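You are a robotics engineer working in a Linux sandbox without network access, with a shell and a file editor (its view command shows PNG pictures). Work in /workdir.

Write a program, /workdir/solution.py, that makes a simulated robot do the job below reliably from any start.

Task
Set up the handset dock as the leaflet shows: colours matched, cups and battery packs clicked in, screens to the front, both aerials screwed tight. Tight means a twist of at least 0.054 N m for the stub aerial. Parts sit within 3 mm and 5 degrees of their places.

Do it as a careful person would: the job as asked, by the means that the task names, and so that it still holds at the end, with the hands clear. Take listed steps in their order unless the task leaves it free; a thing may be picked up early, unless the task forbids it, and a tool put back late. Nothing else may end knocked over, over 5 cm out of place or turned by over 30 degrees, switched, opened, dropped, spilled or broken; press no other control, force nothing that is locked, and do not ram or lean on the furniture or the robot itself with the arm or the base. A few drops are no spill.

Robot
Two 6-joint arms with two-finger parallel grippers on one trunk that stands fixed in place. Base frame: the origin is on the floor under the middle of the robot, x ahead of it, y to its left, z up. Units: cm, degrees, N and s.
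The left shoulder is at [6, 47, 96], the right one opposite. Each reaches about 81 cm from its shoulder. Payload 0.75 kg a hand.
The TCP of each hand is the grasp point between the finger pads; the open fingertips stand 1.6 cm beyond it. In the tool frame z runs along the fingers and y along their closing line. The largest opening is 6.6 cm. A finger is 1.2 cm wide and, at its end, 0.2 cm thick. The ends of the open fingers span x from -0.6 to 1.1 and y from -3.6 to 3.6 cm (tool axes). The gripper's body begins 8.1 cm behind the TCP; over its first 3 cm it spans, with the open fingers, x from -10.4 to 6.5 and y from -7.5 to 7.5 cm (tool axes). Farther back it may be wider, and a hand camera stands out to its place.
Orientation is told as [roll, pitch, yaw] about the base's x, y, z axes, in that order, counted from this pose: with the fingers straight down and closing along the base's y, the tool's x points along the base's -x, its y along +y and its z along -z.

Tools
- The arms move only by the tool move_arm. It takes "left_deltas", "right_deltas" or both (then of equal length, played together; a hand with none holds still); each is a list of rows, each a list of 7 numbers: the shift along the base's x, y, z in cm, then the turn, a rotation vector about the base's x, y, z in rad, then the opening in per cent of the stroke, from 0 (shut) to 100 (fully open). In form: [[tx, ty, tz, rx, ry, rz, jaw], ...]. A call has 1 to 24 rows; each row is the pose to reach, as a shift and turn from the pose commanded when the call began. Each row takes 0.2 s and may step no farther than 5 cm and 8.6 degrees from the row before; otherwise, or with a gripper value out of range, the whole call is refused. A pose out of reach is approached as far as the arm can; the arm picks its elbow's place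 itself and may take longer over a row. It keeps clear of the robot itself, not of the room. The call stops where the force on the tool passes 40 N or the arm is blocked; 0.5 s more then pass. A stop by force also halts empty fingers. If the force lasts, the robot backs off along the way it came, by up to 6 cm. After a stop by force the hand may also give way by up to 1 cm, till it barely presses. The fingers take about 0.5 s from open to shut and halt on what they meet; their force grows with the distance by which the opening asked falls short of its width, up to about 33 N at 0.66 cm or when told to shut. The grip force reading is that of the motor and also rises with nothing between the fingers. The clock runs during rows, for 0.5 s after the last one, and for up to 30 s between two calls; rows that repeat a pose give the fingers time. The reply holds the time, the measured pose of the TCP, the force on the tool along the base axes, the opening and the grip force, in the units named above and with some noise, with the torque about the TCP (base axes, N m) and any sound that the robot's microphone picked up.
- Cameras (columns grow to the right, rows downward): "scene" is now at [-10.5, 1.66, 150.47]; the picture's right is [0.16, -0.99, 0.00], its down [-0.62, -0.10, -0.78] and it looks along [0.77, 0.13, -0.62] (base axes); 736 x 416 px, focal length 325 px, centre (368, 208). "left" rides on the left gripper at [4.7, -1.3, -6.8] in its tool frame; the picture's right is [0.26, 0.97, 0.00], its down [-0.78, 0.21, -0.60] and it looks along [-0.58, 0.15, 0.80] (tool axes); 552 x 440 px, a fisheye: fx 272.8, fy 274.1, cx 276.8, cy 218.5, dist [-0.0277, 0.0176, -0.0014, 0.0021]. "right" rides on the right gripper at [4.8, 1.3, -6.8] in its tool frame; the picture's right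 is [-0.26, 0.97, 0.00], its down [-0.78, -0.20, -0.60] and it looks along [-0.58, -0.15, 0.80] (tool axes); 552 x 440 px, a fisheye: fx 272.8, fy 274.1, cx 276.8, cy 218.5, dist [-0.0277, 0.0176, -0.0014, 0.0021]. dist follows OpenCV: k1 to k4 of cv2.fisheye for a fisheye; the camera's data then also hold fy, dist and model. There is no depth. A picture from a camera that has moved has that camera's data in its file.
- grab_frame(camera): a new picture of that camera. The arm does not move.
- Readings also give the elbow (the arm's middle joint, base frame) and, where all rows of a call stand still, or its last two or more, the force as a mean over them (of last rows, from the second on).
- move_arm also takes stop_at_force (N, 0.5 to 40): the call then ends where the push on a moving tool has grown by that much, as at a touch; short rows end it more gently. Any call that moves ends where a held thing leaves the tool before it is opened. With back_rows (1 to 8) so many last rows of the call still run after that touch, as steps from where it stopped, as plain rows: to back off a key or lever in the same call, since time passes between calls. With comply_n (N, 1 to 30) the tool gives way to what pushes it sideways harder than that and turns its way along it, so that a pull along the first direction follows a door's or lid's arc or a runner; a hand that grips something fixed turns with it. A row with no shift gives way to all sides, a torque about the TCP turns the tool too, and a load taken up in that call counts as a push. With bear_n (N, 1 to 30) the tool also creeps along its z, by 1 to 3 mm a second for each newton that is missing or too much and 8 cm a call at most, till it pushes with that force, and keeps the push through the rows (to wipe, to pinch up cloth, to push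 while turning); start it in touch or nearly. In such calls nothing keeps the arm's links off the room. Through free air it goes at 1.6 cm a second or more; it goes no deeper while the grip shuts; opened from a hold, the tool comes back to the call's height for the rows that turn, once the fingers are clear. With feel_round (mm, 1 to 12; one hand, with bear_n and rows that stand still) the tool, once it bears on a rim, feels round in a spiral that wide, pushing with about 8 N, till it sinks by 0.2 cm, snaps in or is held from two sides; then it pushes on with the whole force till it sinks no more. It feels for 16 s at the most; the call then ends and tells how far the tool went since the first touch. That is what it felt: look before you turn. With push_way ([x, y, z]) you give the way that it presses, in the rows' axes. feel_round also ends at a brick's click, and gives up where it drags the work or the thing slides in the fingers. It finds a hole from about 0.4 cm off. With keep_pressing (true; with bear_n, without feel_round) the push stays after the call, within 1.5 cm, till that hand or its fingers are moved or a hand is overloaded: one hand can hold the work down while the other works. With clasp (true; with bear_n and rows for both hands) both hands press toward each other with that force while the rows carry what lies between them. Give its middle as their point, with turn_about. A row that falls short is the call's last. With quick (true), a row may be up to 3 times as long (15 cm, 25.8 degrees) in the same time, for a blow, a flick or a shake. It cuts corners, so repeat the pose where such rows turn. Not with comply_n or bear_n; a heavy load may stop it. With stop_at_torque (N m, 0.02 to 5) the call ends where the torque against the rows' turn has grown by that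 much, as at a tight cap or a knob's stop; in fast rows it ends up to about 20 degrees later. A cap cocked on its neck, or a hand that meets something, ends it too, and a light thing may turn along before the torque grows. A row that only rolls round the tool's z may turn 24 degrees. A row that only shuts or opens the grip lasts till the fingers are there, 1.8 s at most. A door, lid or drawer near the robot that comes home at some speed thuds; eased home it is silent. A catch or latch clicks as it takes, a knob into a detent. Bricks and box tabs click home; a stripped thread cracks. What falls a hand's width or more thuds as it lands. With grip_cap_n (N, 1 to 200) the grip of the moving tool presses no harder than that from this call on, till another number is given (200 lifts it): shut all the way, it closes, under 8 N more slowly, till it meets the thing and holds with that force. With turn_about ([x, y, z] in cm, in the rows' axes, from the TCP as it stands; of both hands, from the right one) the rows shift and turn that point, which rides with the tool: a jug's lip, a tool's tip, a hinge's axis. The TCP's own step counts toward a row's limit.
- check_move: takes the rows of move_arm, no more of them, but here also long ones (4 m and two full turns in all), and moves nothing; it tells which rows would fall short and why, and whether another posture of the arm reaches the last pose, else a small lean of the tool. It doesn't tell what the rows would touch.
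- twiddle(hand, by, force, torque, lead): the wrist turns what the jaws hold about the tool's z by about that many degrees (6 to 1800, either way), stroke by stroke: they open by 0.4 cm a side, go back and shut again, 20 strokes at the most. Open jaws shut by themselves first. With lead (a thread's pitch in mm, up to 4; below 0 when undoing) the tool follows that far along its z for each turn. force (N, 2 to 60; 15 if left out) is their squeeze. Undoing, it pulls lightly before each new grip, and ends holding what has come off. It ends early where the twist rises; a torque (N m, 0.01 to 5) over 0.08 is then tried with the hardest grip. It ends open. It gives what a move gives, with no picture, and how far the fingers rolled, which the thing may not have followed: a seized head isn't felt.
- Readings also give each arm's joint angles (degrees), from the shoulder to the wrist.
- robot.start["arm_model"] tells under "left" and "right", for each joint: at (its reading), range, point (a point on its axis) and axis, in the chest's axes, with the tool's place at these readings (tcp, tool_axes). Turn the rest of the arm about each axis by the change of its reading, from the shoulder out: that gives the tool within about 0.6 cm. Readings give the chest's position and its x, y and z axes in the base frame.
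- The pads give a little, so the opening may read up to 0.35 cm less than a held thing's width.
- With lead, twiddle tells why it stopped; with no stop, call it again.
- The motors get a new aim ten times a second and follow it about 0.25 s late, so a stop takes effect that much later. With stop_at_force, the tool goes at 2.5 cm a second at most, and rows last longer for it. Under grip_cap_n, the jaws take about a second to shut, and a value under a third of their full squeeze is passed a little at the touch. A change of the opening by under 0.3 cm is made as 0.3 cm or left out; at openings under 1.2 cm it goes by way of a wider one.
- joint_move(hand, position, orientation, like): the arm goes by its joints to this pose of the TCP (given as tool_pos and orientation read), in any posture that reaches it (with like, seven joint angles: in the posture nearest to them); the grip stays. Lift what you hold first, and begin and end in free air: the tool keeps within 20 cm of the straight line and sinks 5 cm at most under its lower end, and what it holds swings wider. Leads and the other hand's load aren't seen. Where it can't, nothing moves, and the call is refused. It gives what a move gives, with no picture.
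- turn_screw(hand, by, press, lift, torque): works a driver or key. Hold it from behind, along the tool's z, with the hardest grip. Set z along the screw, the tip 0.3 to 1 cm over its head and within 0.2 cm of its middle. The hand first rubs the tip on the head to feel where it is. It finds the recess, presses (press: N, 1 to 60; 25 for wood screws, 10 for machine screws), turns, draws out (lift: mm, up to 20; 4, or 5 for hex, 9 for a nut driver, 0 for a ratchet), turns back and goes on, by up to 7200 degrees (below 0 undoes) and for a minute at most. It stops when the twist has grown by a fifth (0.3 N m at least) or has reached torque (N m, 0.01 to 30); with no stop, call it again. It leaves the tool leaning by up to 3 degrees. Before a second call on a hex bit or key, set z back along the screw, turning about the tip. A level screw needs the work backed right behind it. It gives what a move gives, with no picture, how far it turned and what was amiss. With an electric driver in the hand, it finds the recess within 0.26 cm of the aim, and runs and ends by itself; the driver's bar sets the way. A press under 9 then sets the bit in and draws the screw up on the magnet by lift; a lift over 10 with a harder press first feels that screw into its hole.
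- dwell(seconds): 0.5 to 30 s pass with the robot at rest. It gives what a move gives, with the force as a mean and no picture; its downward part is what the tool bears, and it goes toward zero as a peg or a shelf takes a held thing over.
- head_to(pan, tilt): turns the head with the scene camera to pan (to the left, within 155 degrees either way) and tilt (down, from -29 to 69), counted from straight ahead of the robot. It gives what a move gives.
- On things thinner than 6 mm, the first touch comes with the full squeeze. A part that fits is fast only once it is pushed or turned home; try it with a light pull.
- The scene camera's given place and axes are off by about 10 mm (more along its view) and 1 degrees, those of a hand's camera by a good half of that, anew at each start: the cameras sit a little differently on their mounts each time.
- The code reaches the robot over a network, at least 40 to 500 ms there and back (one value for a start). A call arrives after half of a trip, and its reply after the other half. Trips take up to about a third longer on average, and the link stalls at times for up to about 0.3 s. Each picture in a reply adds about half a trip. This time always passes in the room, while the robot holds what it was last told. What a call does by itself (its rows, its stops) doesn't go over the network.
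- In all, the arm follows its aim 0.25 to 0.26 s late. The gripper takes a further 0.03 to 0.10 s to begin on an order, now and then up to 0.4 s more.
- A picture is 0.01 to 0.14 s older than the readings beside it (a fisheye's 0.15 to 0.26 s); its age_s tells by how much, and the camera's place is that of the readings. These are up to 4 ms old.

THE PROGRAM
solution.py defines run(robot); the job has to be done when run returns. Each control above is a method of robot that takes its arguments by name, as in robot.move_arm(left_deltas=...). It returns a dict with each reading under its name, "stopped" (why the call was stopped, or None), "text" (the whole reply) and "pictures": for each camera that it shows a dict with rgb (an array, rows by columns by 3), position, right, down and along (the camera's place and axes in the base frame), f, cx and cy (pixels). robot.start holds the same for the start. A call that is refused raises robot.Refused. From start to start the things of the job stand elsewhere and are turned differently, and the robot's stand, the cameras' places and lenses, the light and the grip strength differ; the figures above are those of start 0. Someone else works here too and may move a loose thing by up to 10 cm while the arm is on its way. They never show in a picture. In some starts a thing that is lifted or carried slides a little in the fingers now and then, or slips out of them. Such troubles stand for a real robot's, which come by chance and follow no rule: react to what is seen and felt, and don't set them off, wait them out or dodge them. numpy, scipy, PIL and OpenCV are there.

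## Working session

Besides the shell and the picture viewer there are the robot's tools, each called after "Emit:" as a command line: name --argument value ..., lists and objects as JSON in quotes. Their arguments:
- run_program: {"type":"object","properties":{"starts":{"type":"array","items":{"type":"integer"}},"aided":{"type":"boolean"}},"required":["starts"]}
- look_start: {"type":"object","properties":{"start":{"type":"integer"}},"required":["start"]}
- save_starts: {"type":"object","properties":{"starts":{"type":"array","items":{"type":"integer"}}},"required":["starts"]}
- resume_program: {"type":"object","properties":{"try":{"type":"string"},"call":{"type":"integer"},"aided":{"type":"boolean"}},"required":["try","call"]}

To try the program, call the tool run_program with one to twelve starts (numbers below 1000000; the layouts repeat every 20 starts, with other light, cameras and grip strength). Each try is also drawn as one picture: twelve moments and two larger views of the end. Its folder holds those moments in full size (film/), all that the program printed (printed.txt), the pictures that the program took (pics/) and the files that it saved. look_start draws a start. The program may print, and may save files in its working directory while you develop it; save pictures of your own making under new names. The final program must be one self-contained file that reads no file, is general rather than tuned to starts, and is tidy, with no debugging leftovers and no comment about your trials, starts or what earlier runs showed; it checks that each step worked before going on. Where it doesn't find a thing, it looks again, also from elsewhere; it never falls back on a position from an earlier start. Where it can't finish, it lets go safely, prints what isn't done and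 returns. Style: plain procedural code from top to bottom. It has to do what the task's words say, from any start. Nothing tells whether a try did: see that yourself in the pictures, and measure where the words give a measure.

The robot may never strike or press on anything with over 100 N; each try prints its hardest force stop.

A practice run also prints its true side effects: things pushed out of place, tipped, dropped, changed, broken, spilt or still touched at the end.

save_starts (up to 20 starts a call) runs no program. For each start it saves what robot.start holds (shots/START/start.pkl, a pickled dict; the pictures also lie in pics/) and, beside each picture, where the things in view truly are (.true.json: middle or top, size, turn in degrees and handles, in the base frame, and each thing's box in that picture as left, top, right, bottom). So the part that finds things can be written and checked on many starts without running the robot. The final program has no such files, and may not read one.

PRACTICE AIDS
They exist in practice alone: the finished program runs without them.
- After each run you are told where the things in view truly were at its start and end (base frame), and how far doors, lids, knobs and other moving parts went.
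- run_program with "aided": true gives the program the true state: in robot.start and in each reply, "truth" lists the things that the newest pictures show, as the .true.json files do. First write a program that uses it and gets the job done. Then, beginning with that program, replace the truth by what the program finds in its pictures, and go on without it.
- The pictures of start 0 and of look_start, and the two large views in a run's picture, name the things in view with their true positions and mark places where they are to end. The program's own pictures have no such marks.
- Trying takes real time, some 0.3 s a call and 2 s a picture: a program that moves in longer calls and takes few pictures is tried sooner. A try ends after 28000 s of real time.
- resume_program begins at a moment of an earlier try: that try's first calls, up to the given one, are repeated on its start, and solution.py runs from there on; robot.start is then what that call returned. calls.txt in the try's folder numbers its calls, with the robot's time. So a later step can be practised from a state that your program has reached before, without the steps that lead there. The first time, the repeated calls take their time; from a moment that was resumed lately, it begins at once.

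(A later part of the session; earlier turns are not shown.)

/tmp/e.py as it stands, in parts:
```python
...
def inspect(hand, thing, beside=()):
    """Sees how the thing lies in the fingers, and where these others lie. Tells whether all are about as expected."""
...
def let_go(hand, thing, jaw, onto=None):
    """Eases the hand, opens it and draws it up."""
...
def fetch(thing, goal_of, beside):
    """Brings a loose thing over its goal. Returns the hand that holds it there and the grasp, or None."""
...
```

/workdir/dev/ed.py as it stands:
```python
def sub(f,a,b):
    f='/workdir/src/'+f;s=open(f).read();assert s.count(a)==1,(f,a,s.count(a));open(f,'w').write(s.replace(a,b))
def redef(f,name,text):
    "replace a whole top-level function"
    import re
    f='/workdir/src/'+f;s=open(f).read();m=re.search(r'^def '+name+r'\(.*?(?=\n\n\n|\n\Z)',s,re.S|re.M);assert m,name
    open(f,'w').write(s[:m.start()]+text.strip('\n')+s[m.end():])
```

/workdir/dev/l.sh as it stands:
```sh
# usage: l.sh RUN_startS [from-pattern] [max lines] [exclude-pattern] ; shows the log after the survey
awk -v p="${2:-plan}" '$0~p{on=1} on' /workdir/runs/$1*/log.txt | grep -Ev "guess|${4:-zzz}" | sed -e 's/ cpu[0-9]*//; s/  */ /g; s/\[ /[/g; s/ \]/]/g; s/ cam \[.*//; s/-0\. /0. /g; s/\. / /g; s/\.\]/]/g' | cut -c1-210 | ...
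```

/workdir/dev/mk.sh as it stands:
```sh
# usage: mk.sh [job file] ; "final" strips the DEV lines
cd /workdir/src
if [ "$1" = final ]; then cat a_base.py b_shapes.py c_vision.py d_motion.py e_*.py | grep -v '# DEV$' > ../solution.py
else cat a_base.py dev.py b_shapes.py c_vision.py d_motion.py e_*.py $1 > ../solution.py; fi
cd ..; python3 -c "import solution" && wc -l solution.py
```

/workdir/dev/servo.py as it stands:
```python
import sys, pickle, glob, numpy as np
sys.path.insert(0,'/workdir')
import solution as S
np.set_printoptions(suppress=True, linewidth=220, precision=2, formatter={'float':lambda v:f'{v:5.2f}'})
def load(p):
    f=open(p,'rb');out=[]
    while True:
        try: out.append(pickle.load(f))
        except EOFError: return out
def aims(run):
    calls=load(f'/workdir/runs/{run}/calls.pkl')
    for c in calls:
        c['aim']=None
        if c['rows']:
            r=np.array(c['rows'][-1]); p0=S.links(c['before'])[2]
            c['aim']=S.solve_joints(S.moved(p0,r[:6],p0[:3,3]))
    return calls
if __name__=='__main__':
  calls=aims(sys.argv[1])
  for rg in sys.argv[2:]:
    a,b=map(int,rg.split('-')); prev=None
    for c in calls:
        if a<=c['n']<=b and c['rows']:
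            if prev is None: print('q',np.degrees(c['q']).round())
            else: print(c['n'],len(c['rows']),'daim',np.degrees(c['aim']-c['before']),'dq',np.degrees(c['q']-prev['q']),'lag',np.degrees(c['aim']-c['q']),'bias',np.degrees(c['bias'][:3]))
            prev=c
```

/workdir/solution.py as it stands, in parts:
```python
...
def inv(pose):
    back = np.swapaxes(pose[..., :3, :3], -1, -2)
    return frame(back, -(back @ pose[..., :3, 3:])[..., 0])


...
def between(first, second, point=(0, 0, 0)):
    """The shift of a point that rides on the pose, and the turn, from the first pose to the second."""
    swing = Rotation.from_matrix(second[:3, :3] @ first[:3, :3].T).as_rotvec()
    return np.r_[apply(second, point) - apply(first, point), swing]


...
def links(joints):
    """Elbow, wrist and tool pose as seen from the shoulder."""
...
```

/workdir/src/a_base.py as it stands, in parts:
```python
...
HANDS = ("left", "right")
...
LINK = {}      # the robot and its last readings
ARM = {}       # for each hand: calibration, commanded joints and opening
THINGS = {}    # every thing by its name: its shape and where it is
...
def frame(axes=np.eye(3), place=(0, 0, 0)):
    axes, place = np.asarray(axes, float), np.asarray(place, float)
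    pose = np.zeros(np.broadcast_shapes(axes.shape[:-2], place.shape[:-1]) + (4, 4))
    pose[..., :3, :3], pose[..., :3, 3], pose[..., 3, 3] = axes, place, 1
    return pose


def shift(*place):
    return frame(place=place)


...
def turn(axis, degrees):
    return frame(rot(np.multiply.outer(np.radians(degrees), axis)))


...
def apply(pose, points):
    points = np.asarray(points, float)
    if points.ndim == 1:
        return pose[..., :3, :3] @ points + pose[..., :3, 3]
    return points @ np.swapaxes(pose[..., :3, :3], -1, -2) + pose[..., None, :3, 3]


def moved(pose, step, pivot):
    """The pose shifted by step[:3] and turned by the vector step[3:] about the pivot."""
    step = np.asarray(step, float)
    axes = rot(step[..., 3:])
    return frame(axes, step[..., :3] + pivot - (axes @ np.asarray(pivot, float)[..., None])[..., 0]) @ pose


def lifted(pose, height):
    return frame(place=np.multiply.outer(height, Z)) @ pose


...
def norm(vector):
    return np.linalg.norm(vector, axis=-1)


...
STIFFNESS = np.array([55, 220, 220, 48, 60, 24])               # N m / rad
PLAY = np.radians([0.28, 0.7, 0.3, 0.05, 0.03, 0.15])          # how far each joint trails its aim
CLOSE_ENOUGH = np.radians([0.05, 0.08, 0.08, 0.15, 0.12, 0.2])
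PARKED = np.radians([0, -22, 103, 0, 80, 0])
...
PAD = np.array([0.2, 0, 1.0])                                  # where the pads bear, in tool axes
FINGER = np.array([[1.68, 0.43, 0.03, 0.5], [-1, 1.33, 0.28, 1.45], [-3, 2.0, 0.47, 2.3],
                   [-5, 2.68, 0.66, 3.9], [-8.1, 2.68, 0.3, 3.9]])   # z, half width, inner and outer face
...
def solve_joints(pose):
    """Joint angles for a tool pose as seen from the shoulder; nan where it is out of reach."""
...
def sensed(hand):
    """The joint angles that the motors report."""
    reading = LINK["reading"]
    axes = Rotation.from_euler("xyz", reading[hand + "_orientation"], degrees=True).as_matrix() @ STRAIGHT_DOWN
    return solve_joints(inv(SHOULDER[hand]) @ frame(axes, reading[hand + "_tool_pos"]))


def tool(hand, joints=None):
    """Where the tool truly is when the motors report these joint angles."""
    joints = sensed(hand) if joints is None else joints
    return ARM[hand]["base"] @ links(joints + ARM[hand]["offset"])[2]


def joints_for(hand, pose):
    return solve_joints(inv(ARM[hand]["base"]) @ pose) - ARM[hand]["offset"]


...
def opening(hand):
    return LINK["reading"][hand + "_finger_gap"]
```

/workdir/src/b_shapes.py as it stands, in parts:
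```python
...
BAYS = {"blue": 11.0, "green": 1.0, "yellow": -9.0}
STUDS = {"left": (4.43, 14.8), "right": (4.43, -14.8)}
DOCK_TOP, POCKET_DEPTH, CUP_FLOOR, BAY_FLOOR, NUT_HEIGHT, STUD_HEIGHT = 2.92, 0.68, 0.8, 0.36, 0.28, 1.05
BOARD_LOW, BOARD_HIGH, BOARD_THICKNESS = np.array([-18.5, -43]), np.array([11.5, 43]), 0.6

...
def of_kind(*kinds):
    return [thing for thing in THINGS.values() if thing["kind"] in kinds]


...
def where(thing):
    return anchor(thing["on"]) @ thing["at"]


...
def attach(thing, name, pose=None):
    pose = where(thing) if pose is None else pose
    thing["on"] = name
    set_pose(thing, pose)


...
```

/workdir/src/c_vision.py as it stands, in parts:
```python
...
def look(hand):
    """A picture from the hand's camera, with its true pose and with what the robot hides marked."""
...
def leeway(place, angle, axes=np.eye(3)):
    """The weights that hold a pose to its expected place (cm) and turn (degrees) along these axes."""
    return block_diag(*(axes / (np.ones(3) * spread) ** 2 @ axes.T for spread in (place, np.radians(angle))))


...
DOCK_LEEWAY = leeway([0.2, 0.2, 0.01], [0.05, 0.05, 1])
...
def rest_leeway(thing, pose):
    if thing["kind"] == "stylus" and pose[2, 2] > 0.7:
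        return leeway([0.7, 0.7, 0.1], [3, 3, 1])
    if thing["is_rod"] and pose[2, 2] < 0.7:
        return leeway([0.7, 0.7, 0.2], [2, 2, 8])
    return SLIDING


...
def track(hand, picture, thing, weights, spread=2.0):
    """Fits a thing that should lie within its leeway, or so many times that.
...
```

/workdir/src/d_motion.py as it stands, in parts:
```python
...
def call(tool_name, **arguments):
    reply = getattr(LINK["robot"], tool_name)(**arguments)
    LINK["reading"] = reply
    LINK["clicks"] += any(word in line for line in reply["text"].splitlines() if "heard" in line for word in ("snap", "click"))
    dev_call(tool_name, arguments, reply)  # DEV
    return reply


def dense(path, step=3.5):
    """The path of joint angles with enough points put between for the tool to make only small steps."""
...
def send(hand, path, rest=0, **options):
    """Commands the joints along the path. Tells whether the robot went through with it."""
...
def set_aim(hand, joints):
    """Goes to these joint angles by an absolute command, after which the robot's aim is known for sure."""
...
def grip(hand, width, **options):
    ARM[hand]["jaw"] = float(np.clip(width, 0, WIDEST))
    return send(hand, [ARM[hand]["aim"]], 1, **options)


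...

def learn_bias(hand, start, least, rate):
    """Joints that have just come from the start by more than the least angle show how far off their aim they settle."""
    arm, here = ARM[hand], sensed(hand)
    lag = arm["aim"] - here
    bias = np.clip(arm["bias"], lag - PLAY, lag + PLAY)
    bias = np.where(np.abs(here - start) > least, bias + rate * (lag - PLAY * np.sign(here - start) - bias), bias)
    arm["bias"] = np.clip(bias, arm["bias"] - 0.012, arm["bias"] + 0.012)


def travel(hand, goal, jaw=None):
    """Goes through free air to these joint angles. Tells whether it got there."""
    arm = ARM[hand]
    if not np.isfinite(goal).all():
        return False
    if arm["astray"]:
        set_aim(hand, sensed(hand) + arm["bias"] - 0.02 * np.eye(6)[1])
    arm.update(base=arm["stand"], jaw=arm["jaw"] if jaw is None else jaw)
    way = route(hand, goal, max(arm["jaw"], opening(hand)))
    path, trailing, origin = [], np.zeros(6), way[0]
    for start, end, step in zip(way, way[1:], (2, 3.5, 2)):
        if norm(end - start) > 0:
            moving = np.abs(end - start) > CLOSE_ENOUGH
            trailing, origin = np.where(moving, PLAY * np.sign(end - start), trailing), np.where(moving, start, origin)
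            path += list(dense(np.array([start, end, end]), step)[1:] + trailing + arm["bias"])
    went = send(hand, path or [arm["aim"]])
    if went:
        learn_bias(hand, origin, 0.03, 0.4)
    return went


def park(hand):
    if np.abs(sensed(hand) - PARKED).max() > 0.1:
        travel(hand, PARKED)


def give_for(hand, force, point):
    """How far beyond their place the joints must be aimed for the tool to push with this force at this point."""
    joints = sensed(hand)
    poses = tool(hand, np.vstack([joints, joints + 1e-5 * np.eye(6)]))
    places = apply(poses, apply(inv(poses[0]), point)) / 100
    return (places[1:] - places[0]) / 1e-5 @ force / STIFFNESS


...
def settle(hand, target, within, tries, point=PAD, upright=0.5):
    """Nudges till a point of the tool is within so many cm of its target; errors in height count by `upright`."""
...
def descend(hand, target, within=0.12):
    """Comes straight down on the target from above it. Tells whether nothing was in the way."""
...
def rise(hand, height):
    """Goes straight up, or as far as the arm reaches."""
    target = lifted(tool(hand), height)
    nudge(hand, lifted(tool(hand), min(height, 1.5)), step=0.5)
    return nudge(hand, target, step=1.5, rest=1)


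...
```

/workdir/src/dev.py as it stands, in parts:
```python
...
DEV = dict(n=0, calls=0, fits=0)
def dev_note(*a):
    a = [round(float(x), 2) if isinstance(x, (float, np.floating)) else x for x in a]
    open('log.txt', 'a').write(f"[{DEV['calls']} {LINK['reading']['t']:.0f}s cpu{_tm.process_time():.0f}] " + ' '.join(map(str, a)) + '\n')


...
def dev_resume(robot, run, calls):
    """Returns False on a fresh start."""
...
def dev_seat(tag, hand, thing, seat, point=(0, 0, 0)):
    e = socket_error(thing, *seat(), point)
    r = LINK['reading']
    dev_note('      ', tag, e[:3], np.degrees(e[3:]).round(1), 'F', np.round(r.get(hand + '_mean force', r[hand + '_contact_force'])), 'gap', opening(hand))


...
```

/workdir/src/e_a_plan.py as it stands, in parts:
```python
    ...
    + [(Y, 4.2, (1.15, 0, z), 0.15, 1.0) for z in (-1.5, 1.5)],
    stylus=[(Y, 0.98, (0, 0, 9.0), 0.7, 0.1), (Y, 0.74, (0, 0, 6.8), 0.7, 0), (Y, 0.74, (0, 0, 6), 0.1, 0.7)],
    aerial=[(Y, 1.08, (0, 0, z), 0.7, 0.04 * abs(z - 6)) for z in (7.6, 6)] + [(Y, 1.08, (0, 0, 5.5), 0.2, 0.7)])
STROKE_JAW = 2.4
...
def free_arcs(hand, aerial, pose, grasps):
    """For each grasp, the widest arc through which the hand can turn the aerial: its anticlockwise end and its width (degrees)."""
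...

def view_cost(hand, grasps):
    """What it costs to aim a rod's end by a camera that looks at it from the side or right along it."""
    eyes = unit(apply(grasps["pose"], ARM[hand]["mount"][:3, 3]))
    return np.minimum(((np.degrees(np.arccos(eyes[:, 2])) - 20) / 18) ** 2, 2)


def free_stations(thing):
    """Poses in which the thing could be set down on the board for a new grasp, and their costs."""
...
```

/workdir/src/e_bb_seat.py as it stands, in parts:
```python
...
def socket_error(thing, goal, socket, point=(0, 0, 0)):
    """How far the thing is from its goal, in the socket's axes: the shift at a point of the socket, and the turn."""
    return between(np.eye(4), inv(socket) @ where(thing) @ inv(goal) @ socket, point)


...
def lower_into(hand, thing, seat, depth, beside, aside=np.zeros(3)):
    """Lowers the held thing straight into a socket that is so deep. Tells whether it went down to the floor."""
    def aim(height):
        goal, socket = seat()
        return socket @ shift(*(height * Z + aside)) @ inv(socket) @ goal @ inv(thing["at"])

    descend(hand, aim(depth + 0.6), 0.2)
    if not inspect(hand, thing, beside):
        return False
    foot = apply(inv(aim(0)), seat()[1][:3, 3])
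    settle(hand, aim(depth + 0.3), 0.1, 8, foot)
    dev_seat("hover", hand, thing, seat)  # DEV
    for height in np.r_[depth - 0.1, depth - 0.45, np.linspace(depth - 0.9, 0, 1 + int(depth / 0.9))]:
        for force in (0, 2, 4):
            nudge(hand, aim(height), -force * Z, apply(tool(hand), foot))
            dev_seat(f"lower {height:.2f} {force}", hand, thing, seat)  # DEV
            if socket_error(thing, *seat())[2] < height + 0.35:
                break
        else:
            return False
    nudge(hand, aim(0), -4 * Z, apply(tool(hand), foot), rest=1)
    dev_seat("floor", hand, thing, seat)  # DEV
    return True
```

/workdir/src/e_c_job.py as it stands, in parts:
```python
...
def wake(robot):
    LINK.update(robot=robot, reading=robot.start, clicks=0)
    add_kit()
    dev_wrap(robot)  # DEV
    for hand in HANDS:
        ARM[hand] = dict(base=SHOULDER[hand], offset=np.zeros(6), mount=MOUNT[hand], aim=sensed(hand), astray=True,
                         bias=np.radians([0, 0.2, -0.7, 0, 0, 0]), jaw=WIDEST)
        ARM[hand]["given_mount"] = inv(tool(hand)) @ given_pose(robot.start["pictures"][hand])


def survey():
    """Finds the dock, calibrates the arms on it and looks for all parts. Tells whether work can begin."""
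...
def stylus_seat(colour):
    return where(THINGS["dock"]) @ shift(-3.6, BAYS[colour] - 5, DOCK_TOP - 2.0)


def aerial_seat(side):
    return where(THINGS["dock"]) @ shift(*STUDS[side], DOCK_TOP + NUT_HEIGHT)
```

Emit:
run_program --starts '[0]'

```text
start 0: the program ran to its end; ended at 587 s after 364 calls; force stops 0; side effects: none; picture: runs/019_start0/film.png
truly, at the start (base frame, cm): blue handset middle [59.0, 31.5, 76.9], turned -88.0 degrees; blue stylus middle [46.2, -34.9, 81.0], turned -90.0 degrees; green handset middle [59.0, 40.0, 76.9], turned -92.0 degrees; green stylus middle [46.2, -23.9, 81.0], turned -90.0 degrees; yellow handset middle [59.0, 23.0, 76.9], turned -89.0 degrees; yellow stylus middle [46.2, -29.4, 81.0], turned -90.0 degrees; blue cup middle [63.0, -34.0, 77.7], turned -86.0 degrees; battery pack middle [44.5, 26.0, 76.5], turned -93.0 degrees; green cup middle [63.0, -23.5, 77.7], turned -93.0 degrees; battery pack middle [44.5, 18.0, 76.5], turned -88.0 degrees; yellow cup middle [54.5, -29.5, 77.7], turned -88.0 degrees; battery pack middle [44.5, 10.0, 76.5], turned -86.0 degrees; stub aerial middle [53.5, -21.5, 80.2], turned -90.0 degrees; stub aerial middle [53.5, -37.5, 80.2], turned -90.0 degrees; dock board middle [53.0, 1.0, 76.4], turned -90.0 degrees; charging dock middle [56.5, 1.0, 77.6], turned -90.0 degrees
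truly, at the end (base frame, cm): blue handset middle [59.0, 31.5, 76.9], turned -88.0 degrees; blue stylus middle [46.2, -34.9, 81.0], turned -90.0 degrees; green handset middle [59.0, 40.0, 76.9], turned -92.0 degrees; green stylus middle [46.2, -23.9, 81.0], turned -90.0 degrees; yellow handset middle [59.0, 23.0, 76.9], turned -89.0 degrees; yellow stylus middle [46.2, -29.4, 81.0], turned -90.0 degrees; blue cup middle [63.0, -34.0, 77.7], turned -86.0 degrees; battery pack middle [44.5, 26.0, 76.5], turned -93.0 degrees; green cup middle [63.0, -23.5, 77.7], turned -93.0 degrees; battery pack middle [44.5, 18.0, 76.5], turned -88.0 degrees; yellow cup middle [54.5, -29.5, 77.7], turned -88.0 degrees; battery pack middle [44.5, 10.0, 76.5], turned -86.0 degrees; stub aerial middle [53.5, -21.5, 80.2], turned -90.0 degrees; stub aerial middle [53.5, -37.5, 80.2], turned -90.0 degrees; charging dock middle [56.5, 1.0, 77.6], turned -90.0 degrees; dock board middle [53.0, 1.0, 76.4], turned -90.0 degrees
```

```bash
cd /workdir && cat > dev/step.py <<'EOF'
import pickle, sys, numpy as np
np.set_printoptions(suppress=True, linewidth=220, formatter={'float':lambda v:f'{v:5.2f}'})
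D=pickle.load(open('/workdir/runs/019_start0/steps.pkl','rb'))
for key in ((1,0),(1,3),(1,6),(4,0),(4,3)):
    S=[d for d in D if (d['ramp'],d['rest'])==key]
    print(key,*[np.degrees(np.sqrt(np.mean([(d['qs'][i]-d['qs'][-1])**2 for d in S],0))) for i in range(3)])
for j in (1,2,4):
    print('joint',j+1)
    for d in D[45:59]:
        print(' ',(d['ramp'],d['rest']),'daim %5.2f'%np.degrees(d['aim']-d['before'])[j],'lag0 %5.2f'%np.degrees(d['aim']-d['q0'])[j],'lags',np.degrees(d['aim']-d['qs'])[:,j])
EOF
python3 dev/step.py
```

```text
(1, 0) [ 0.03  0.05  0.11  0.06  0.12  0.05] [ 0.00  0.01  0.01  0.00  0.01  0.01] [ 0.00  0.01  0.01  0.00  0.01  0.01]
(1, 3) [ 0.00  0.00  0.01  0.00  0.00  0.00] [ 0.00  0.00  0.00  0.00  0.00  0.00] [ 0.00  0.00  0.00  0.00  0.00  0.00]
(1, 6) [ 0.00  0.00  0.01  0.00  0.01  0.00] [ 0.00  0.00  0.01  0.00  0.01  0.00] [ 0.00  0.00  0.00  0.00  0.00  0.00]
(4, 0) [ 0.02  0.04  0.08  0.06  0.10  0.05] [ 0.00  0.02  0.02  0.00  0.01  0.01] [ 0.00  0.01  0.02  0.00  0.01  0.01]
(4, 3) [ 0.00  0.01  0.01  0.00  0.01  0.01] [ 0.00  0.01  0.01  0.00  0.01  0.00] [ 0.00  0.01  0.01  0.00  0.01  0.00]
joint 2
  (1, 0) daim  0.70 lag0 -0.24 lags [-0.63 -0.66 -0.66 -0.66]
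  (1, 3) daim -0.86 lag0 -1.51 lags [-1.49 -1.49 -1.49 -1.49]
  (4, 0) daim  0.10 lag0 -1.38 lags [-1.46 -1.44 -1.44 -1.44]
  (1, 6) daim -0.76 lag0 -2.21 lags [-2.08 -2.08 -2.08 -2.08]
  (4, 3) daim  0.98 lag0 -1.10 lags [-1.07 -1.07 -1.07 -1.07]
  (1, 0) daim -0.01 lag0 -1.07 lags [-1.05 -1.18 -1.18 -1.18]
  (1, 3) daim  0.46 lag0 -0.72 lags [-0.69 -0.69 -0.69 -0.69]
  (4, 0) daim -0.75 lag0 -1.44 lags [-1.37 -1.39 -1.39 -1.39]
  (1, 6) daim  0.85 lag0 -0.55 lags [-0.76 -0.76 -0.76 -0.76]
  (4, 3) daim -1.07 lag0 -1.83 lags [-1.92 -1.92 -1.92 -1.92]
  (1, 0) daim -0.26 lag0 -2.18 lags [-2.07 -2.16 -2.16 -2.16]
  (1, 3) daim  0.72 lag0 -1.45 lags [-1.42 -1.42 -1.42 -1.42]
  (4, 0) daim  0.18 lag0 -1.24 lags [-1.20 -1.20 -1.20 -1.20]
  (1, 6) daim  0.69 lag0 -0.51 lags [-0.82 -0.82 -0.82 -0.82]
joint 3
  (1, 0) daim -0.58 lag0 -1.03 lags [-1.08 -1.06 -1.06 -1.06]
  (1, 3) daim  1.35 lag0  0.29 lags [-0.05 -0.05 -0.05 -0.05]
  (4, 0) daim -0.19 lag0 -0.23 lags [-0.52 -0.55 -0.55 -0.55]
  (1, 6) daim -0.76 lag0 -1.31 lags [-1.13 -1.13 -1.13 -1.13]
  (4, 3) daim -0.43 lag0 -1.56 lags [-1.20 -1.20 -1.20 -1.20]
  (1, 0) daim -0.13 lag0 -1.33 lags [-0.76 -0.61 -0.61 -0.61]
  (1, 3) daim  1.53 lag0  0.92 lags [-0.72 -0.72 -0.72 -0.72]
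  (4, 0) daim -0.65 lag0 -1.37 lags [-0.54 -0.46 -0.46 -0.46]
  (1, 6) daim -0.04 lag0 -0.50 lags [-0.56 -0.56 -0.56 -0.56]
  (4, 3) daim -0.62 lag0 -1.18 lags [-0.72 -0.72 -0.72 -0.72]
  (1, 0) daim  0.54 lag0 -0.18 lags [-0.67 -0.61 -0.61 -0.61]
  (1, 3) daim -0.46 lag0 -1.08 lags [-0.22 -0.22 -0.22 -0.22]
  (4, 0) daim  0.62 lag0  0.40 lags [-0.21 -0.23 -0.23 -0.23]
  (1, 6) daim  0.50 lag0  0.27 lags [-0.02 -0.02 -0.02 -0.02]
joint 5
  (1, 0) daim  0.40 lag0 -0.10 lags [-0.04 -0.04 -0.04 -0.04]
  (1, 3) daim -0.40 lag0 -0.44 lags [-0.34 -0.34 -0.34 -0.34]
  (4, 0) daim -0.26 lag0 -0.60 lags [ 0.11  0.13  0.13  0.13]
  (1, 6) daim  0.23 lag0  0.36 lags [ 0.09  0.09  0.09  0.09]
  (4, 3) daim  0.26 lag0  0.35 lags [ 0.04  0.04  0.04  0.04]
  (1, 0) daim -0.14 lag0 -0.10 lags [-0.39 -0.04 -0.04 -0.04]
  (1, 3) daim -0.50 lag0 -0.54 lags [ 0.28  0.28  0.28  0.28]
  (4, 0) daim  0.70 lag0  0.98 lags [-0.06 -0.01 -0.01 -0.01]
  (1, 6) daim  0.22 lag0  0.21 lags [-0.30 -0.30 -0.30 -0.30]
  (4, 3) daim -0.68 lag0 -0.98 lags [-0.34 -0.34 -0.34 -0.34]
  (1, 0) daim -0.25 lag0 -0.60 lags [ 0.18  0.17  0.17  0.17]
  (1, 3) daim -0.19 lag0 -0.02 lags [-0.60 -0.60 -0.60 -0.60]
  (4, 0) daim  0.30 lag0 -0.30 lags [-0.12 -0.10 -0.10 -0.10]
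  (1, 6) daim  0.43 lag0  0.33 lags [-0.20 -0.20 -0.20 -0.20]
```

```bash
cd /workdir && cat > dev/step2.py <<'EOF'
import pickle, sys, numpy as np
sys.path.insert(0,'/workdir')
import solution as S
np.set_printoptions(suppress=True, linewidth=220, formatter={'float':lambda v:f'{v:5.2f}'})
D=pickle.load(open('/workdir/runs/019_start0/steps.pkl','rb'))
for part in (D[:45],D[45:]):
    lag=np.degrees([d['aim']-d['qs'][-1] for d in part]); da=np.degrees([d['aim']-d['before'] for d in part]); dq=np.degrees([d['qs'][-1]-d['q0'] for d in part])
    print('mean',lag.mean(0),'std',lag.std(0))
    print(np.corrcoef(lag.T))
    print('autocorr',np.array([np.corrcoef(lag[1:,j],lag[:-1,j])[0,1] for j in range(6)]))
    print('corr with daim',np.array([np.corrcoef(lag[:,j],da[:,j])[0,1] for j in range(6)]))
    e=np.array([S.between(S.links(d['qs'][-1])[2],S.links(d['aim'])[2]) for d in part]); e[:,3:]=np.degrees(e[:,3:])
    print('cart mean',e.mean(0),'std',e.std(0))
    # cartesian noise hypothesis: wrist lags explained by translation only?
    q=part[0]['aim']; P=S.links(np.vstack([q,q+1e-5*np.eye(6)]))[2]
    J=np.array([S.between(P[0],p) for p in P[1:]]).T/1e-5; Ji=np.linalg.inv(J)
    print('deg per mm of translation'); print(np.degrees(Ji[:,:3]).T*0.1)
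EOF
python3 dev/step2.py; cat > dev/servo3.py <<'EOF'
from servo import *
calls=aims('018_start0'); D=[]
for p,c in zip(calls,calls[1:]):
    if c['rows'] and p['h']==c['h'] and np.abs(np.array(c['rows'])[:,:6]).max()<1e-9 and c['gap']>p['gap']+0.5: D.append(np.degrees(c['q']-p['q']))
print('zero-delta opening calls'); print(np.array(D)[:10])
EOF
cd dev; python3 servo3.py
```

```text
mean [ 0.01 -1.24 -0.64  0.11 -0.15  0.02] std [ 0.20  0.51  0.38  0.15  0.28  0.24]
[[ 1.00 -0.22 -0.21 -0.10  0.30 -0.05]
 [-0.22  1.00 -0.06  0.10  0.10  0.04]
 [-0.21 -0.06  1.00 -0.11 -0.49 -0.08]
 [-0.10  0.10 -0.11  1.00  0.02 -0.27]
 [ 0.30  0.10 -0.49  0.02  1.00 -0.01]
 [-0.05  0.04 -0.08 -0.27 -0.01  1.00]]
autocorr [-0.40 -0.02 -0.01 -0.13 -0.16 -0.21]
corr with daim [ 0.85  0.75  0.55  0.76  0.35  0.80]
cart mean [ 0.08  0.08  1.70  0.97 -1.79 -0.05] std [ 0.15  0.18  0.56  0.29  0.57  0.32]
deg per mm of translation
[[-0.05  0.24 -0.40  0.01  0.17 -0.01]
 [ 0.10  0.11 -0.19 -0.05  0.05  0.13]
 [ 0.00  0.02 -0.22 -0.02  0.20  0.05]]
mean [ 0.02 -1.32 -0.76 -0.11 -0.06 -0.02] std [ 0.20  0.50  0.36  0.25  0.29  0.23]
[[ 1.00  0.09  0.13 -0.19  0.06  0.04]
 [ 0.09  1.00 -0.16  0.02  0.22 -0.12]
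 [ 0.13 -0.16  1.00 -0.21 -0.52  0.07]
 [-0.19  0.02 -0.21  1.00  0.18 -0.80]
 [ 0.06  0.22 -0.52  0.18  1.00 -0.19]
 [ 0.04 -0.12  0.07 -0.80 -0.19  1.00]]
autocorr [-0.08 -0.01  0.25  0.02 -0.32  0.27]
corr with daim [ 0.81  0.74  0.42  0.19  0.39  0.08]
cart mean [-0.12 -0.08  2.26  1.27 -1.71  0.05] std [ 0.16  0.22  0.64  0.42  0.46  0.26]
deg per mm of translation
[[-0.07  0.28 -0.52  0.21  0.15 -0.28]
 [ 0.08  0.24 -0.44  0.04  0.21 -0.07]
 [-0.00  0.04 -0.26  0.14  0.18 -0.19]]
zero-delta opening calls
[[-0.01  0.01 -0.06  0.01  0.41 -0.02]
 [ 0.01 -0.06  0.06  0.36 -0.03 -0.04]
 [ 0.02 -0.12  0.18  0.38 -0.17 -0.02]
 [-0.02  0.07 -0.17  0.12  0.12  0.06]
 [-0.02 -0.10 -0.42  0.47  0.10 -0.01]
 [-0.01  0.12 -0.23 -0.01 -0.40  0.02]
 [-0.04  0.13 -0.93  0.48  0.16 -0.08]
 [-0.05 -0.21  1.12  0.46 -0.12 -0.06]
 [-0.01  0.14 -0.69  0.12  0.16 -0.31]
 [-0.02  0.07 -0.18  0.40  0.01 -0.04]]
```

```bash
cd /workdir && cat > src/x_step.py <<'EOF'


def run(robot):
    wake(robot)
    hand, rng = "right", np.random.default_rng(0)
    home = np.radians([40, 42, 42, -35, 42, -100])
    step = np.radians([0.6, 1.5, 1.0, 0.6, -0.8, 0.5])
    set_aim(hand, home)
    call("dwell", seconds=2)

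    def note(tag):
        dev_note(tag, np.degrees(ARM[hand]["aim"] - sensed(hand)))
    for k in range(7):
        send(hand, [home], 3)
        note("same")
    for k in range(8):
        send(hand, [home + step * (k % 2 == 0)], 3)
        note(f"to-fro {k % 2}")
    for k in range(8):
        send(hand, [home + step * (k + 1) / 8], 3)
        note("creep")
    for k in range(8):
        set_aim(hand, home + step * (k % 2 == 1))
        note(f"joint to-fro {k % 2}")
    for k in range(8):
        set_aim(hand, home + step * (1 + (k + 1) / 8))
        note("joint creep")
    call("dwell", seconds=2)
    note("rest")
EOF
sh dev/mk.sh x_step.py
```

```text
1768 solution.py
```

Emit:
run_program --starts '[0]'

```text
start 0: the program ran to its end; ended at 54 s after 42 calls; force stops 0; side effects: none; picture: runs/020_start0/film.png
truly, at the start (base frame, cm): blue handset middle [59.0, 31.5, 76.9], turned -88.0 degrees; blue stylus middle [46.2, -34.9, 81.0], turned -90.0 degrees; green handset middle [59.0, 40.0, 76.9], turned -92.0 degrees; green stylus middle [46.2, -23.9, 81.0], turned -90.0 degrees; yellow handset middle [59.0, 23.0, 76.9], turned -89.0 degrees; yellow stylus middle [46.2, -29.4, 81.0], turned -90.0 degrees; blue cup middle [63.0, -34.0, 77.7], turned -86.0 degrees; battery pack middle [44.5, 26.0, 76.5], turned -93.0 degrees; green cup middle [63.0, -23.5, 77.7], turned -93.0 degrees; battery pack middle [44.5, 18.0, 76.5], turned -88.0 degrees; yellow cup middle [54.5, -29.5, 77.7], turned -88.0 degrees; battery pack middle [44.5, 10.0, 76.5], turned -86.0 degrees; stub aerial middle [53.5, -21.5, 80.2], turned -90.0 degrees; stub aerial middle [53.5, -37.5, 80.2], turned -90.0 degrees; dock board middle [53.0, 1.0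, 76.4], turned -90.0 degrees; charging dock middle [56.5, 1.0, 77.6], turned -90.0 degrees
truly, at the end (base frame, cm): blue handset middle [59.0, 31.5, 76.9], turned -88.0 degrees; blue stylus middle [46.2, -34.9, 81.0], turned -90.0 degrees; green handset middle [59.0, 40.0, 76.9], turned -92.0 degrees; green stylus middle [46.2, -23.9, 81.0], turned -90.0 degrees; yellow handset middle [59.0, 23.0, 76.9], turned -89.0 degrees; yellow stylus middle [46.2, -29.4, 81.0], turned -90.0 degrees; blue cup middle [63.0, -34.0, 77.7], turned -86.0 degrees; battery pack middle [44.5, 26.0, 76.5], turned -93.0 degrees; green cup middle [63.0, -23.5, 77.7], turned -93.0 degrees; battery pack middle [44.5, 18.0, 76.5], turned -88.0 degrees; yellow cup middle [54.5, -29.5, 77.7], turned -88.0 degrees; battery pack middle [44.5, 10.0, 76.5], turned -86.0 degrees; stub aerial middle [53.5, -21.5, 80.2], turned -90.0 degrees; stub aerial middle [53.5, -37.5, 80.2], turned -90.0 degrees; charging dock middle [56.5, 1.0, 77.6], turned -90.0 degrees; dock board middle [53.0, 1.0, 76.4], turned -90.0 degrees
```

```bash
cd /workdir && sed -e 's/ cpu[0-9]*//' runs/020_start0/log.txt | cut -c1-100
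```

```text
[3 7s] same [-0.19 -0.65 -1.03 -0.35 -0.41 -0.07]
[4 8s] same [-0.19 -0.65 -1.03 -0.35 -0.41 -0.07]
[5 10s] same [-0.19 -0.65 -1.03 -0.35 -0.41 -0.07]
[6 11s] same [-0.19 -0.65 -1.03 -0.35 -0.41 -0.07]
[7 13s] same [-0.19 -0.65 -1.03 -0.35 -0.41 -0.07]
[8 14s] same [-0.19 -0.65 -1.03 -0.35 -0.41 -0.07]
[9 15s] same [-0.19 -0.65 -1.03 -0.35 -0.41 -0.07]
[10 17s] to-fro 0 [ 0.2  -0.4  -1.05  0.27  0.15 -0.45]
[11 18s] to-fro 1 [-0.23 -1.95 -1.27 -0.15  0.06 -0.34]
[12 20s] to-fro 0 [ 0.04 -0.78 -0.11  0.12 -0.59 -0.22]
[13 21s] to-fro 1 [-0.34 -2.25 -1.01  0.08 -0.29 -0.46]
[14 23s] to-fro 0 [ 0.24 -0.78 -0.45 -0.23 -0.14  0.1 ]
[15 24s] to-fro 1 [-0.26 -2.32 -1.08 -0.28 -0.23  0.06]
[16 25s] to-fro 0 [ 0.17 -0.77 -0.49  0.05 -0.27 -0.26]
[17 27s] to-fro 1 [-0.27 -2.22 -0.85 -0.3  -0.53  0.09]
[18 28s] creep [-0.17 -2.01 -0.77 -0.17 -0.49  0.19]
[19 30s] creep [-0.1  -1.86 -0.56  0.28 -0.27 -0.32]
[20 31s] creep [ 0.01 -1.65 -0.82  0.38  0.22 -0.48]
[21 32s] creep [ 0.06 -1.45 -0.82 -0.39 -0.03  0.24]
[22 34s] creep [ 0.11 -1.3  -0.57  0.   -0.11  0.12]
[23 35s] creep [ 0.19 -1.12 -0.69  0.23 -0.08 -0.15]
[24 37s] creep [ 0.28 -0.99 -0.74  0.21  0.17 -0.11]
[25 38s] creep [ 0.35 -0.71 -0.77 -0.38  0.11  0.04]
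[26 39s] joint to-fro 0 [-0.22 -2.23 -1.09 -0.51  0.07  0.03]
[27 40s] joint to-fro 1 [ 0.23 -0.75 -0.29  0.2  -0.31 -0.2 ]
[28 41s] joint to-fro 0 [-0.28 -2.24 -0.95 -0.38 -0.25  0.02]
[29 42s] joint to-fro 1 [ 0.32 -0.78  0.05 -0.44 -0.34  0.21]
[30 42s] joint to-fro 0 [-0.29 -2.27 -1.13 -0.23 -0.08 -0.17]
[31 43s] joint to-fro 1 [ 0.25 -0.78 -0.56  0.2  -0.11 -0.33]
[32 44s] joint to-fro 0 [-0.29 -2.3  -1.04 -0.38 -0.21 -0.24]
[33 45s] joint to-fro 1 [ 0.27 -0.84 -0.33  0.01 -0.17 -0.37]
[34 46s] joint creep [ 0.2  -0.63 -0.57  0.2  -0.17 -0.56]
[35 47s] joint creep [ 0.23 -0.67 -0.3   0.03 -0.26 -0.29]
[36 48s] joint creep [ 0.26 -0.52 -0.48  0.06 -0.   -0.31]
[37 48s] joint creep [ 0.28 -0.61 -0.28 -0.26 -0.33 -0.18]
[38 49s] joint creep [ 0.17 -0.73 -0.26  0.08 -0.45 -0.28]
[39 50s] joint creep [ 0.25 -0.68 -0.01 -0.03 -0.49 -0.1 ]
[40 51s] joint creep [ 0.14 -0.62 -0.35  0.36 -0.24 -0.44]
[41 52s] joint creep [ 0.23 -0.77 -0.56 -0.47 -0.46  0.2 ]
[42 54s] rest [ 0.22 -0.75 -0.63 -0.43 -0.43  0.15]
```

```bash
cd /workdir && cat > dev/sag.py <<'EOF'
from servo import *
from scipy.optimize import least_squares
def levers(q):
    "how fast elbow, wrist and tool sink per rad of each joint"
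    out=[]
    e,w,t=S.links(np.vstack([q,q+1e-5*np.eye(6)]))
    for z in (e[:,2],w[:,2],t[:,2,3], S.apply(t,[5,0,0])[:,2]): out.append(-(z[1:]-z[0])/1e-5)
    return np.array(out)
rows=[]
for r,run in enumerate(['018_start0','017_start0','017_start10','016_start0','016_start10','015_start3','014_start10']):
    calls=aims(run); last={}
    for c in calls:
        p=last.get(c['h']); last[c['h']]=c
        if p is None or not c['rows'] or np.abs(c['F'][2])>4.5: continue
        dq=c['q']-p['q']
        rr=np.array(c['rows']); 
        if len(rr)>4: # long move: direction from the last rows
            p0=S.links(c['before'])[2]; qq=S.solve_joints(S.moved(p0,rr[:,:6],p0[:3,3])); dq=qq[-1]-qq[-4]
        rows.append((r*2+(c['h']=='left'),np.degrees(c['aim']-c['q']),np.degrees(dq),levers(c['q']),len(rr)))
G=np.array([r[0] for r in rows]);L=np.array([r[1] for r in rows]);Dq=np.array([r[2] for r in rows]);V=np.array([r[3] for r in rows]);N=np.array([r[4] for r in rows])
print(len(G))
for j in range(6):
    k=(np.abs(Dq[:,j])>[.15,.25,.8,.8,.8,.8][j])&np.isfinite(L[:,j])&(np.abs(L[:,j])<3)
    for name,A in (('const',np.c_[np.sign(Dq[k,j]),np.ones(k.sum())]),('tool',np.c_[np.sign(Dq[k,j]),V[k,2,j]]),('tool+c',np.c_[np.sign(Dq[k,j]),V[k,2,j],np.ones(k.sum())]),('wrist,tool',np.c_[np.sign(Dq[k,j]),V[k,1,j],V[k,2,j]])):
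        if j in(0,5) and name!='const': continue
        x=least_squares(lambda x:A@x-L[k,j],np.zeros(A.shape[1]),loss='soft_l1',f_scale=.2).x; e=L[k,j]-A@x
        print('J',j+1,name,k.sum(),np.array2string(x,formatter={'float':lambda v:f'{v:.4f}'}),'mad %.3f'%(1.48*np.median(np.abs(e))),'per run',np.array([np.median(e[G[k]==g]) for g in np.unique(G[k])])[:10])
EOF
cd dev; python3 sag.py
```

```text
2653
J 1 const 1107 [0.2347 0.0152] mad 0.167 per run [-0.00 -0.05  0.01  0.00 -0.01  0.00 -0.05 -0.01  0.00  0.03]
J 2 const 1967 [0.6113 -1.0661] mad 0.328 per run [ 0.03  0.01 -0.84 -0.11 -0.12  0.02 -0.06  0.06 -0.08  0.14]
J 2 tool 1967 [0.6532 -0.0219] mad 0.306 per run [ 0.16  0.20 -0.53 -0.01 -0.12 -0.13  0.00  0.08 -0.06 -0.01]
J 2 tool+c 1967 [0.6512 -0.0196 -0.1184] mad 0.303 per run [ 0.15  0.17 -0.56 -0.02 -0.13 -0.10  0.01  0.08 -0.05  0.01]
J 2 wrist,tool 1967 [0.6730 -0.0177 -0.0055] mad 0.275 per run [ 0.10  0.12 -0.62 -0.03 -0.10 -0.09  0.00  0.09 -0.11  0.04]
J 3 const 1146 [0.5120 -0.5519] mad 0.391 per run [-0.39 -0.20  1.66  0.00  0.29  0.04  0.07 -0.13  0.04 -0.06]
J 3 tool 1146 [0.5162 -0.0172] mad 0.405 per run [-0.36 -0.12  1.74  0.03  0.32  0.01  0.08 -0.13  0.09 -0.16]
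J 3 tool+c 1146 [0.5122 -0.0003 -0.5424] mad 0.390 per run [-0.39 -0.20  1.66  0.00  0.29  0.04  0.07 -0.13  0.04 -0.06]
J 3 wrist,tool 1146 [0.4983 -0.0260 0.0053] mad 0.387 per run [-0.37 -0.18  1.64  0.02  0.32  0.05  0.10 -0.13  0.04 -0.06]
J 4 const 1037 [0.2702 -0.0104] mad 0.307 per run [ 0.10  0.03  0.69 -0.11  0.22  0.02  0.03 -0.07 -0.07 -0.07]
J 4 tool 1037 [0.1650 -0.0291] mad 0.233 per run [ 0.03  0.00  0.42 -0.01  0.02 -0.04  0.02  0.00 -0.17 -0.04]
J 4 tool+c 1037 [0.1648 -0.0291 -0.0035] mad 0.233 per run [ 0.03  0.01  0.42 -0.00  0.03 -0.03  0.02  0.01 -0.16 -0.03]
J 4 wrist,tool 1037 [0.1650 -0.0312 -0.0291] mad 0.233 per run [ 0.03  0.00  0.42 -0.01  0.02 -0.04  0.02  0.00 -0.17 -0.04]
J 5 const 1445 [0.1368 0.0245] mad 0.349 per run [ 0.17  0.08 -1.17  0.07 -0.13 -0.00 -0.12  0.05  0.02  0.05]
J 5 tool 1445 [0.1290 -0.0195] mad 0.304 per run [ 0.26  0.21 -0.99  0.11 -0.04 -0.01 -0.00  0.07  0.09  0.02]
J 5 tool+c 1445 [0.1344 -0.0197 0.0312] mad 0.314 per run [ 0.23  0.18 -1.02  0.08 -0.08 -0.04 -0.02  0.04  0.05 -0.01]
J 5 wrist,tool 1445 [0.1290 2.9877 -0.0195] mad 0.304 per run [ 0.26  0.21 -0.99  0.11 -0.04 -0.01 -0.00  0.07  0.09  0.02]
J 6 const 1230 [0.2891 0.0096] mad 0.294 per run [-0.03 -0.01 -0.11  0.08 -0.14 -0.04 -0.01 -0.04  0.08  0.02]
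```

```bash
cd /workdir && python3 - <<'EOF'
import sys; sys.path.insert(0,'dev')
from ed import *
sub('a_base.py','''PLAY = np.radians([0.28, 0.7, 0.3, 0.05, 0.03, 0.15])          # how far each joint trails its aim
''','''PLAY = np.radians([0.26, 0.7, 0.33, 0.1, 0.08, 0.18])          # how far each joint trails its aim
SAG = np.radians([0, 0.022, 0.017, 0.029, 0.02, 0])            # how far it sags for each cm of lever
''')
sub('e_c_job.py','bias=np.radians([0, 0.2, -0.7, 0, 0, 0])','bias=np.zeros(6)')
redef('d_motion.py','learn_bias','''
def aim_for(hand, joints):
    """The aim that makes the joints settle at these angles, but for their play."""
    heights = links(joints[..., None, :] + 1e-5 * np.eye(7, 6))[2][..., 2, 3]
    return joints + SAG * (heights[..., :6] - heights[..., 6:]) / 1e-5 + ARM[hand]["bias"]


def learn_bias(hand, start, least):
    """Learns how far off their aim the joints settle; those that came more than the least angle have used up their play."""
    arm, here = ARM[hand], sensed(hand)
    lag = arm["aim"] - aim_for(hand, here)
    play = np.where(np.abs(here - start) > least, PLAY * np.sign(here - start), np.clip(lag, -PLAY, PLAY))
    arm["bias"] = arm["bias"] + 0.25 * np.clip(lag - play, -0.012, 0.012)
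''')
sub('d_motion.py','''set_aim(hand, sensed(hand) + arm["bias"] - 0.02 * np.eye(6)[1])''','''set_aim(hand, aim_for(hand, sensed(hand)) - 0.02 * np.eye(6)[1])''')
sub('d_motion.py','''path += list(dense(np.array([start, end, end]), step)[1:] + trailing + arm["bias"])
    went = send(hand, path or [arm["aim"]])
    if went:
        learn_bias(hand, origin, 0.03, 0.4)''','''path += list(aim_for(hand, dense(np.array([start, end, end]), step)[1:]) + trailing)
    went = send(hand, path or [arm["aim"]], 1)
    if went:
        learn_bias(hand, origin, 0.03)''')
redef('d_motion.py','nudge','''
def nudge(hand, target, push=None, point=None, step=1.0, rest=1):
    """One straight move to the target that allows for the play in the joints; in touch, with a push (N) at a point."""
    start, here = sensed(hand), tool(hand)
    way = between(here, target)
    count = 1 + int(max(norm(way[:3]) / step, norm(way[3:]) / (0.08 * step)))
    path = joints_for(hand, moved(here, np.outer(np.arange(1, count + 1) / count, way), here[:3, 3])) - start
    path = path[np.isfinite(path).all(1)]
    if not len(path):
        return False
    give = 0 if push is None else give_for(hand, np.asarray(push, float), target[:3, 3] if point is None else point)
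    side = np.sign(path[-1] + give) * (np.abs(path[-1] + give) > CLOSE_ENOUGH)
    went = send(hand, aim_for(hand, start + path) + give + PLAY * side, rest)
    if went and push is None:
        learn_bias(hand, start, 1.5 * CLOSE_ENOUGH)
    return went
''')
redef('d_motion.py','sweep','''
def sweep(hand, poses, push=np.zeros(3), **options):
    """Takes the tool through these close poses, the first of which is about where it is, with a push (N) at the pads."""
    joints = joints_for(hand, poses[1:])
    if not np.isfinite(joints).all():
        return False
    trailing = [np.clip(ARM[hand]["aim"] - aim_for(hand, sensed(hand)), -PLAY, PLAY)]
    for step in np.diff([sensed(hand), *joints], axis=0):
        trailing.append(np.clip(trailing[-1] + 4 * step, -PLAY, PLAY))
    return send(hand, aim_for(hand, joints) + trailing[1:] + give_for(hand, push, apply(tool(hand), PAD)), **options)
''')
redef('e_a_plan.py','view_cost','''
def view_cost(hand, grasps):
    """What it costs to aim a rod's end, which the hand's camera has to see past the fingertips."""
    end, tips = (point - ARM[hand]["mount"][:3, 3] for point in (inv(grasps["pose"])[:, :3, 3], FINGER[0, 0] * Z))
    clear = np.degrees(np.arctan2(end[:, 0], end[:, 2]) - np.arctan2(tips[0], tips[2]))
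    return np.where(clear < 9, 5, 0.012 * np.abs(clear - 22))
''')
sub('e_a_plan.py','''stylus=[(Y, 0.98, (0, 0, 9.0), 0.7, 0.1), (Y, 0.74, (0, 0, 6.8), 0.7, 0), (Y, 0.74, (0, 0, 6), 0.1, 0.7)],''',
'''stylus=[(Y, 0.98, (0, 0, 9.0), 0.7, 0.1), (Y, 0.74, (0, 0, 6.8), 0.7, 0.03), (Y, 0.74, (0, 0, 5), 0.7, 0), (Y, 0.74, (0, 0, 6), 0.1, 0.7)],''')
sub('e_c_job.py','DOCK_TOP - 2.0)','DOCK_TOP - HOLE_DEPTH)')
sub('b_shapes.py','''BOARD_LOW, BOARD_HIGH''' + ''', BOARD_THICKNESS =''','''HOLE_DEPTH = 2.22
BOARD_LOW, BOARD_HIGH, BOARD_THICKNESS =''')
sub('c_vision.py','return leeway([0.7, 0.7, 0.1], [3, 3, 1])','return leeway([0.7, 0.7, 0.1], [5, 5, 1])')
sub('e_bb_seat.py','''    for height in np.r_[depth - 0.1, depth - 0.45, np.linspace(depth - 0.9, 0, 1 + int(depth / 0.9))]:
        for force in (0, 2, 4):
            nudge(hand, aim(height), -force * Z, apply(tool(hand), foot))''','''    for height in np.linspace(depth - 0.55, 0, 2 + int(depth / 1.2)):
        for force in (0, 2, 4)[:2 if thing["is_rod"] and height > depth - 1 else 3]:
            nudge(hand, aim(height), -force * Z, apply(tool(hand), foot))''')
sub('e_bb_seat.py','''    settle(hand, aim(depth + 0.3), 0.1, 8, foot)''','''    settle(hand, aim(depth + 0.35), 0.1, 6, foot, 0.3)''')
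s=open('/workdir/src/x_3.py').read()
head=s[:s.index('HOPS = ')]
open('/workdir/src/x_3.py','w').write(head+'''
HOPS = [np.zeros(3)] * 2 + [apply(turn(Z, 140 * k), (0.2 + 0.02 * k) * X) for k in range(12)]


def fit_stylus(colour):
    stylus, dock = THINGS[colour + " stylus"], THINGS["dock"]
    held = fetch(stylus, lambda: stylus_seat(colour), [dock])
    if held is None:
        return False
    hand, grasp, stop = held
    spin = inv(stylus_seat(colour)) @ stop

    def seat():
        return stylus_seat(colour) @ spin, stylus_seat(colour)
    for aside in HOPS:
        dev_note("ATTEMPT", stylus["name"], hand, aside)
        if lower_into(hand, stylus, seat, HOLE_DEPTH, [dock], aside) or socket_error(stylus, *seat())[2] < 1.2:
            break
        rise(hand, 0.8)
    inspect(hand, stylus, [dock])
    dev_seat("END", hand, stylus, seat)
    let_go(hand, stylus, grasp["jaw"], "dock")
    track(hand, look(hand), stylus, leeway([0.3, 0.3, 0.5], [3, 3, 1]))
    dev_seat("LEFT", hand, stylus, seat)


def fit_aerial(aerial, side, test):
    dock = THINGS["dock"]
    held = fetch(aerial, lambda: aerial_seat(side), [dock])
    if held is None:
        return False
    hand, grasp, stop = held
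    spin = inv(aerial_seat(side)) @ stop

    def seat():
        return aerial_seat(side) @ spin, aerial_seat(side)

    def aim(height, angle=0):
        return lifted(seat()[0], height) @ turn(Z, angle) @ inv(aerial["at"])
    for aside in HOPS:
        descend(hand, aim(1.3), 0.2)
        inspect(hand, aerial, [dock])
        settle(hand, shift(*aside) @ aim(1.1), 0.1, 6, aerial["at"][:3, 3], 0.3)
        dev_seat("hover", hand, aerial, seat)
        for force in (0, 1.5, 1.5):
            nudge(hand, shift(*aside) @ aim(0.35), -force * Z, aerial_seat(side)[:3, 3])
            dev_seat("land", hand, aerial, seat)
        inspect(hand, aerial, [dock])
        dev_seat("ON", hand, aerial, seat)
        if socket_error(aerial, *seat())[2] < 0.6:
            break
        rise(hand, 0.8)
    held_at = inv(aerial["at"])
    end, width = (value[0] for value in free_arcs(hand, aerial, seat()[0], dict(pose=held_at[None])))
    end = (end + 180) % 360 - 180
    dev_note("arc", end, width)
    height, home = socket_error(aerial, *seat())[2], aerial_seat(side)[:3, 3]

    def poses(first, last, drift=np.zeros(3)):
        shares = np.linspace(0, 1, 2 + int(abs(last - first) / 7))
        return frame(place=np.outer(shares, drift)) @ lifted(seat()[0], height) @ turn(Z, first + shares * (last - first)) @ held_at
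    first, caps = 0, [14] * int(1750 / width + 1) + test
    for k, cap in enumerate(caps):
        drift = np.clip(home - aerial_seat(side)[:3, 3], -0.25, 0.25) * [1, 1, 0]
        went = sweep(hand, poses(first, end - width, drift), -1.5 * Z, stop_at_torque=0.06 if k < len(caps) - 2 or not test else 0.5)
        dev_note("stroke", k, went, between(poses(first, end - width)[-1], tool(hand), PAD), LINK["reading"][hand + "_moment"], opening(hand), LINK["reading"][hand + "_finger_force"])
        here = np.degrees(between(poses(0, 0)[0], tool(hand))[5])
        if k == 0:
            attach(aerial, "dock")
        grip(hand, STROKE_JAW)
        if k % 3 == 0 or k * width > 1300:
            picture = look(hand)
            track(hand, picture, dock, DOCK_LEEWAY)
            track(hand, picture, aerial, leeway([0.1, 0.1, 0.3], [2, 2, 0.1]))
            dev_seat("free", hand, aerial, seat)
            dev_note("RAW", [t for t in DEV.get("truth") or [] if "aerial" in t["name"]][:1] if k == 0 else "")
        first = end
        sweep(hand, poses(here, end), rest=1)
        dev_note("back", between(poses(end, end)[-1], tool(hand), PAD), settle(hand, poses(end, end)[-1], 0.2, 2))
        grip(hand, 0, grip_cap_n=caps[min(k + 1, len(caps) - 1)])
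    let_go(hand, aerial, grasp["jaw"], "dock")
    look(hand)


def run(robot):
    resumed = dev_resume(robot, "017_start10", 638)
    if resumed:
        for hand in HANDS:
            ARM[hand]["bias"] = np.zeros(6)
        for colour in BAYS:
            fit_stylus(colour)
    else:
        wake(robot)
        if not survey():
            return
    for aerial, side in zip(of_kind("aerial"), STUDS):
        fit_aerial(aerial, side, [] if resumed else [14, 20, 20, 200, 200, 200, 200])
    for hand in HANDS:
        park(hand)
''')
EOF
sh dev/mk.sh x_3.py
```

```text
1968 solution.py
```

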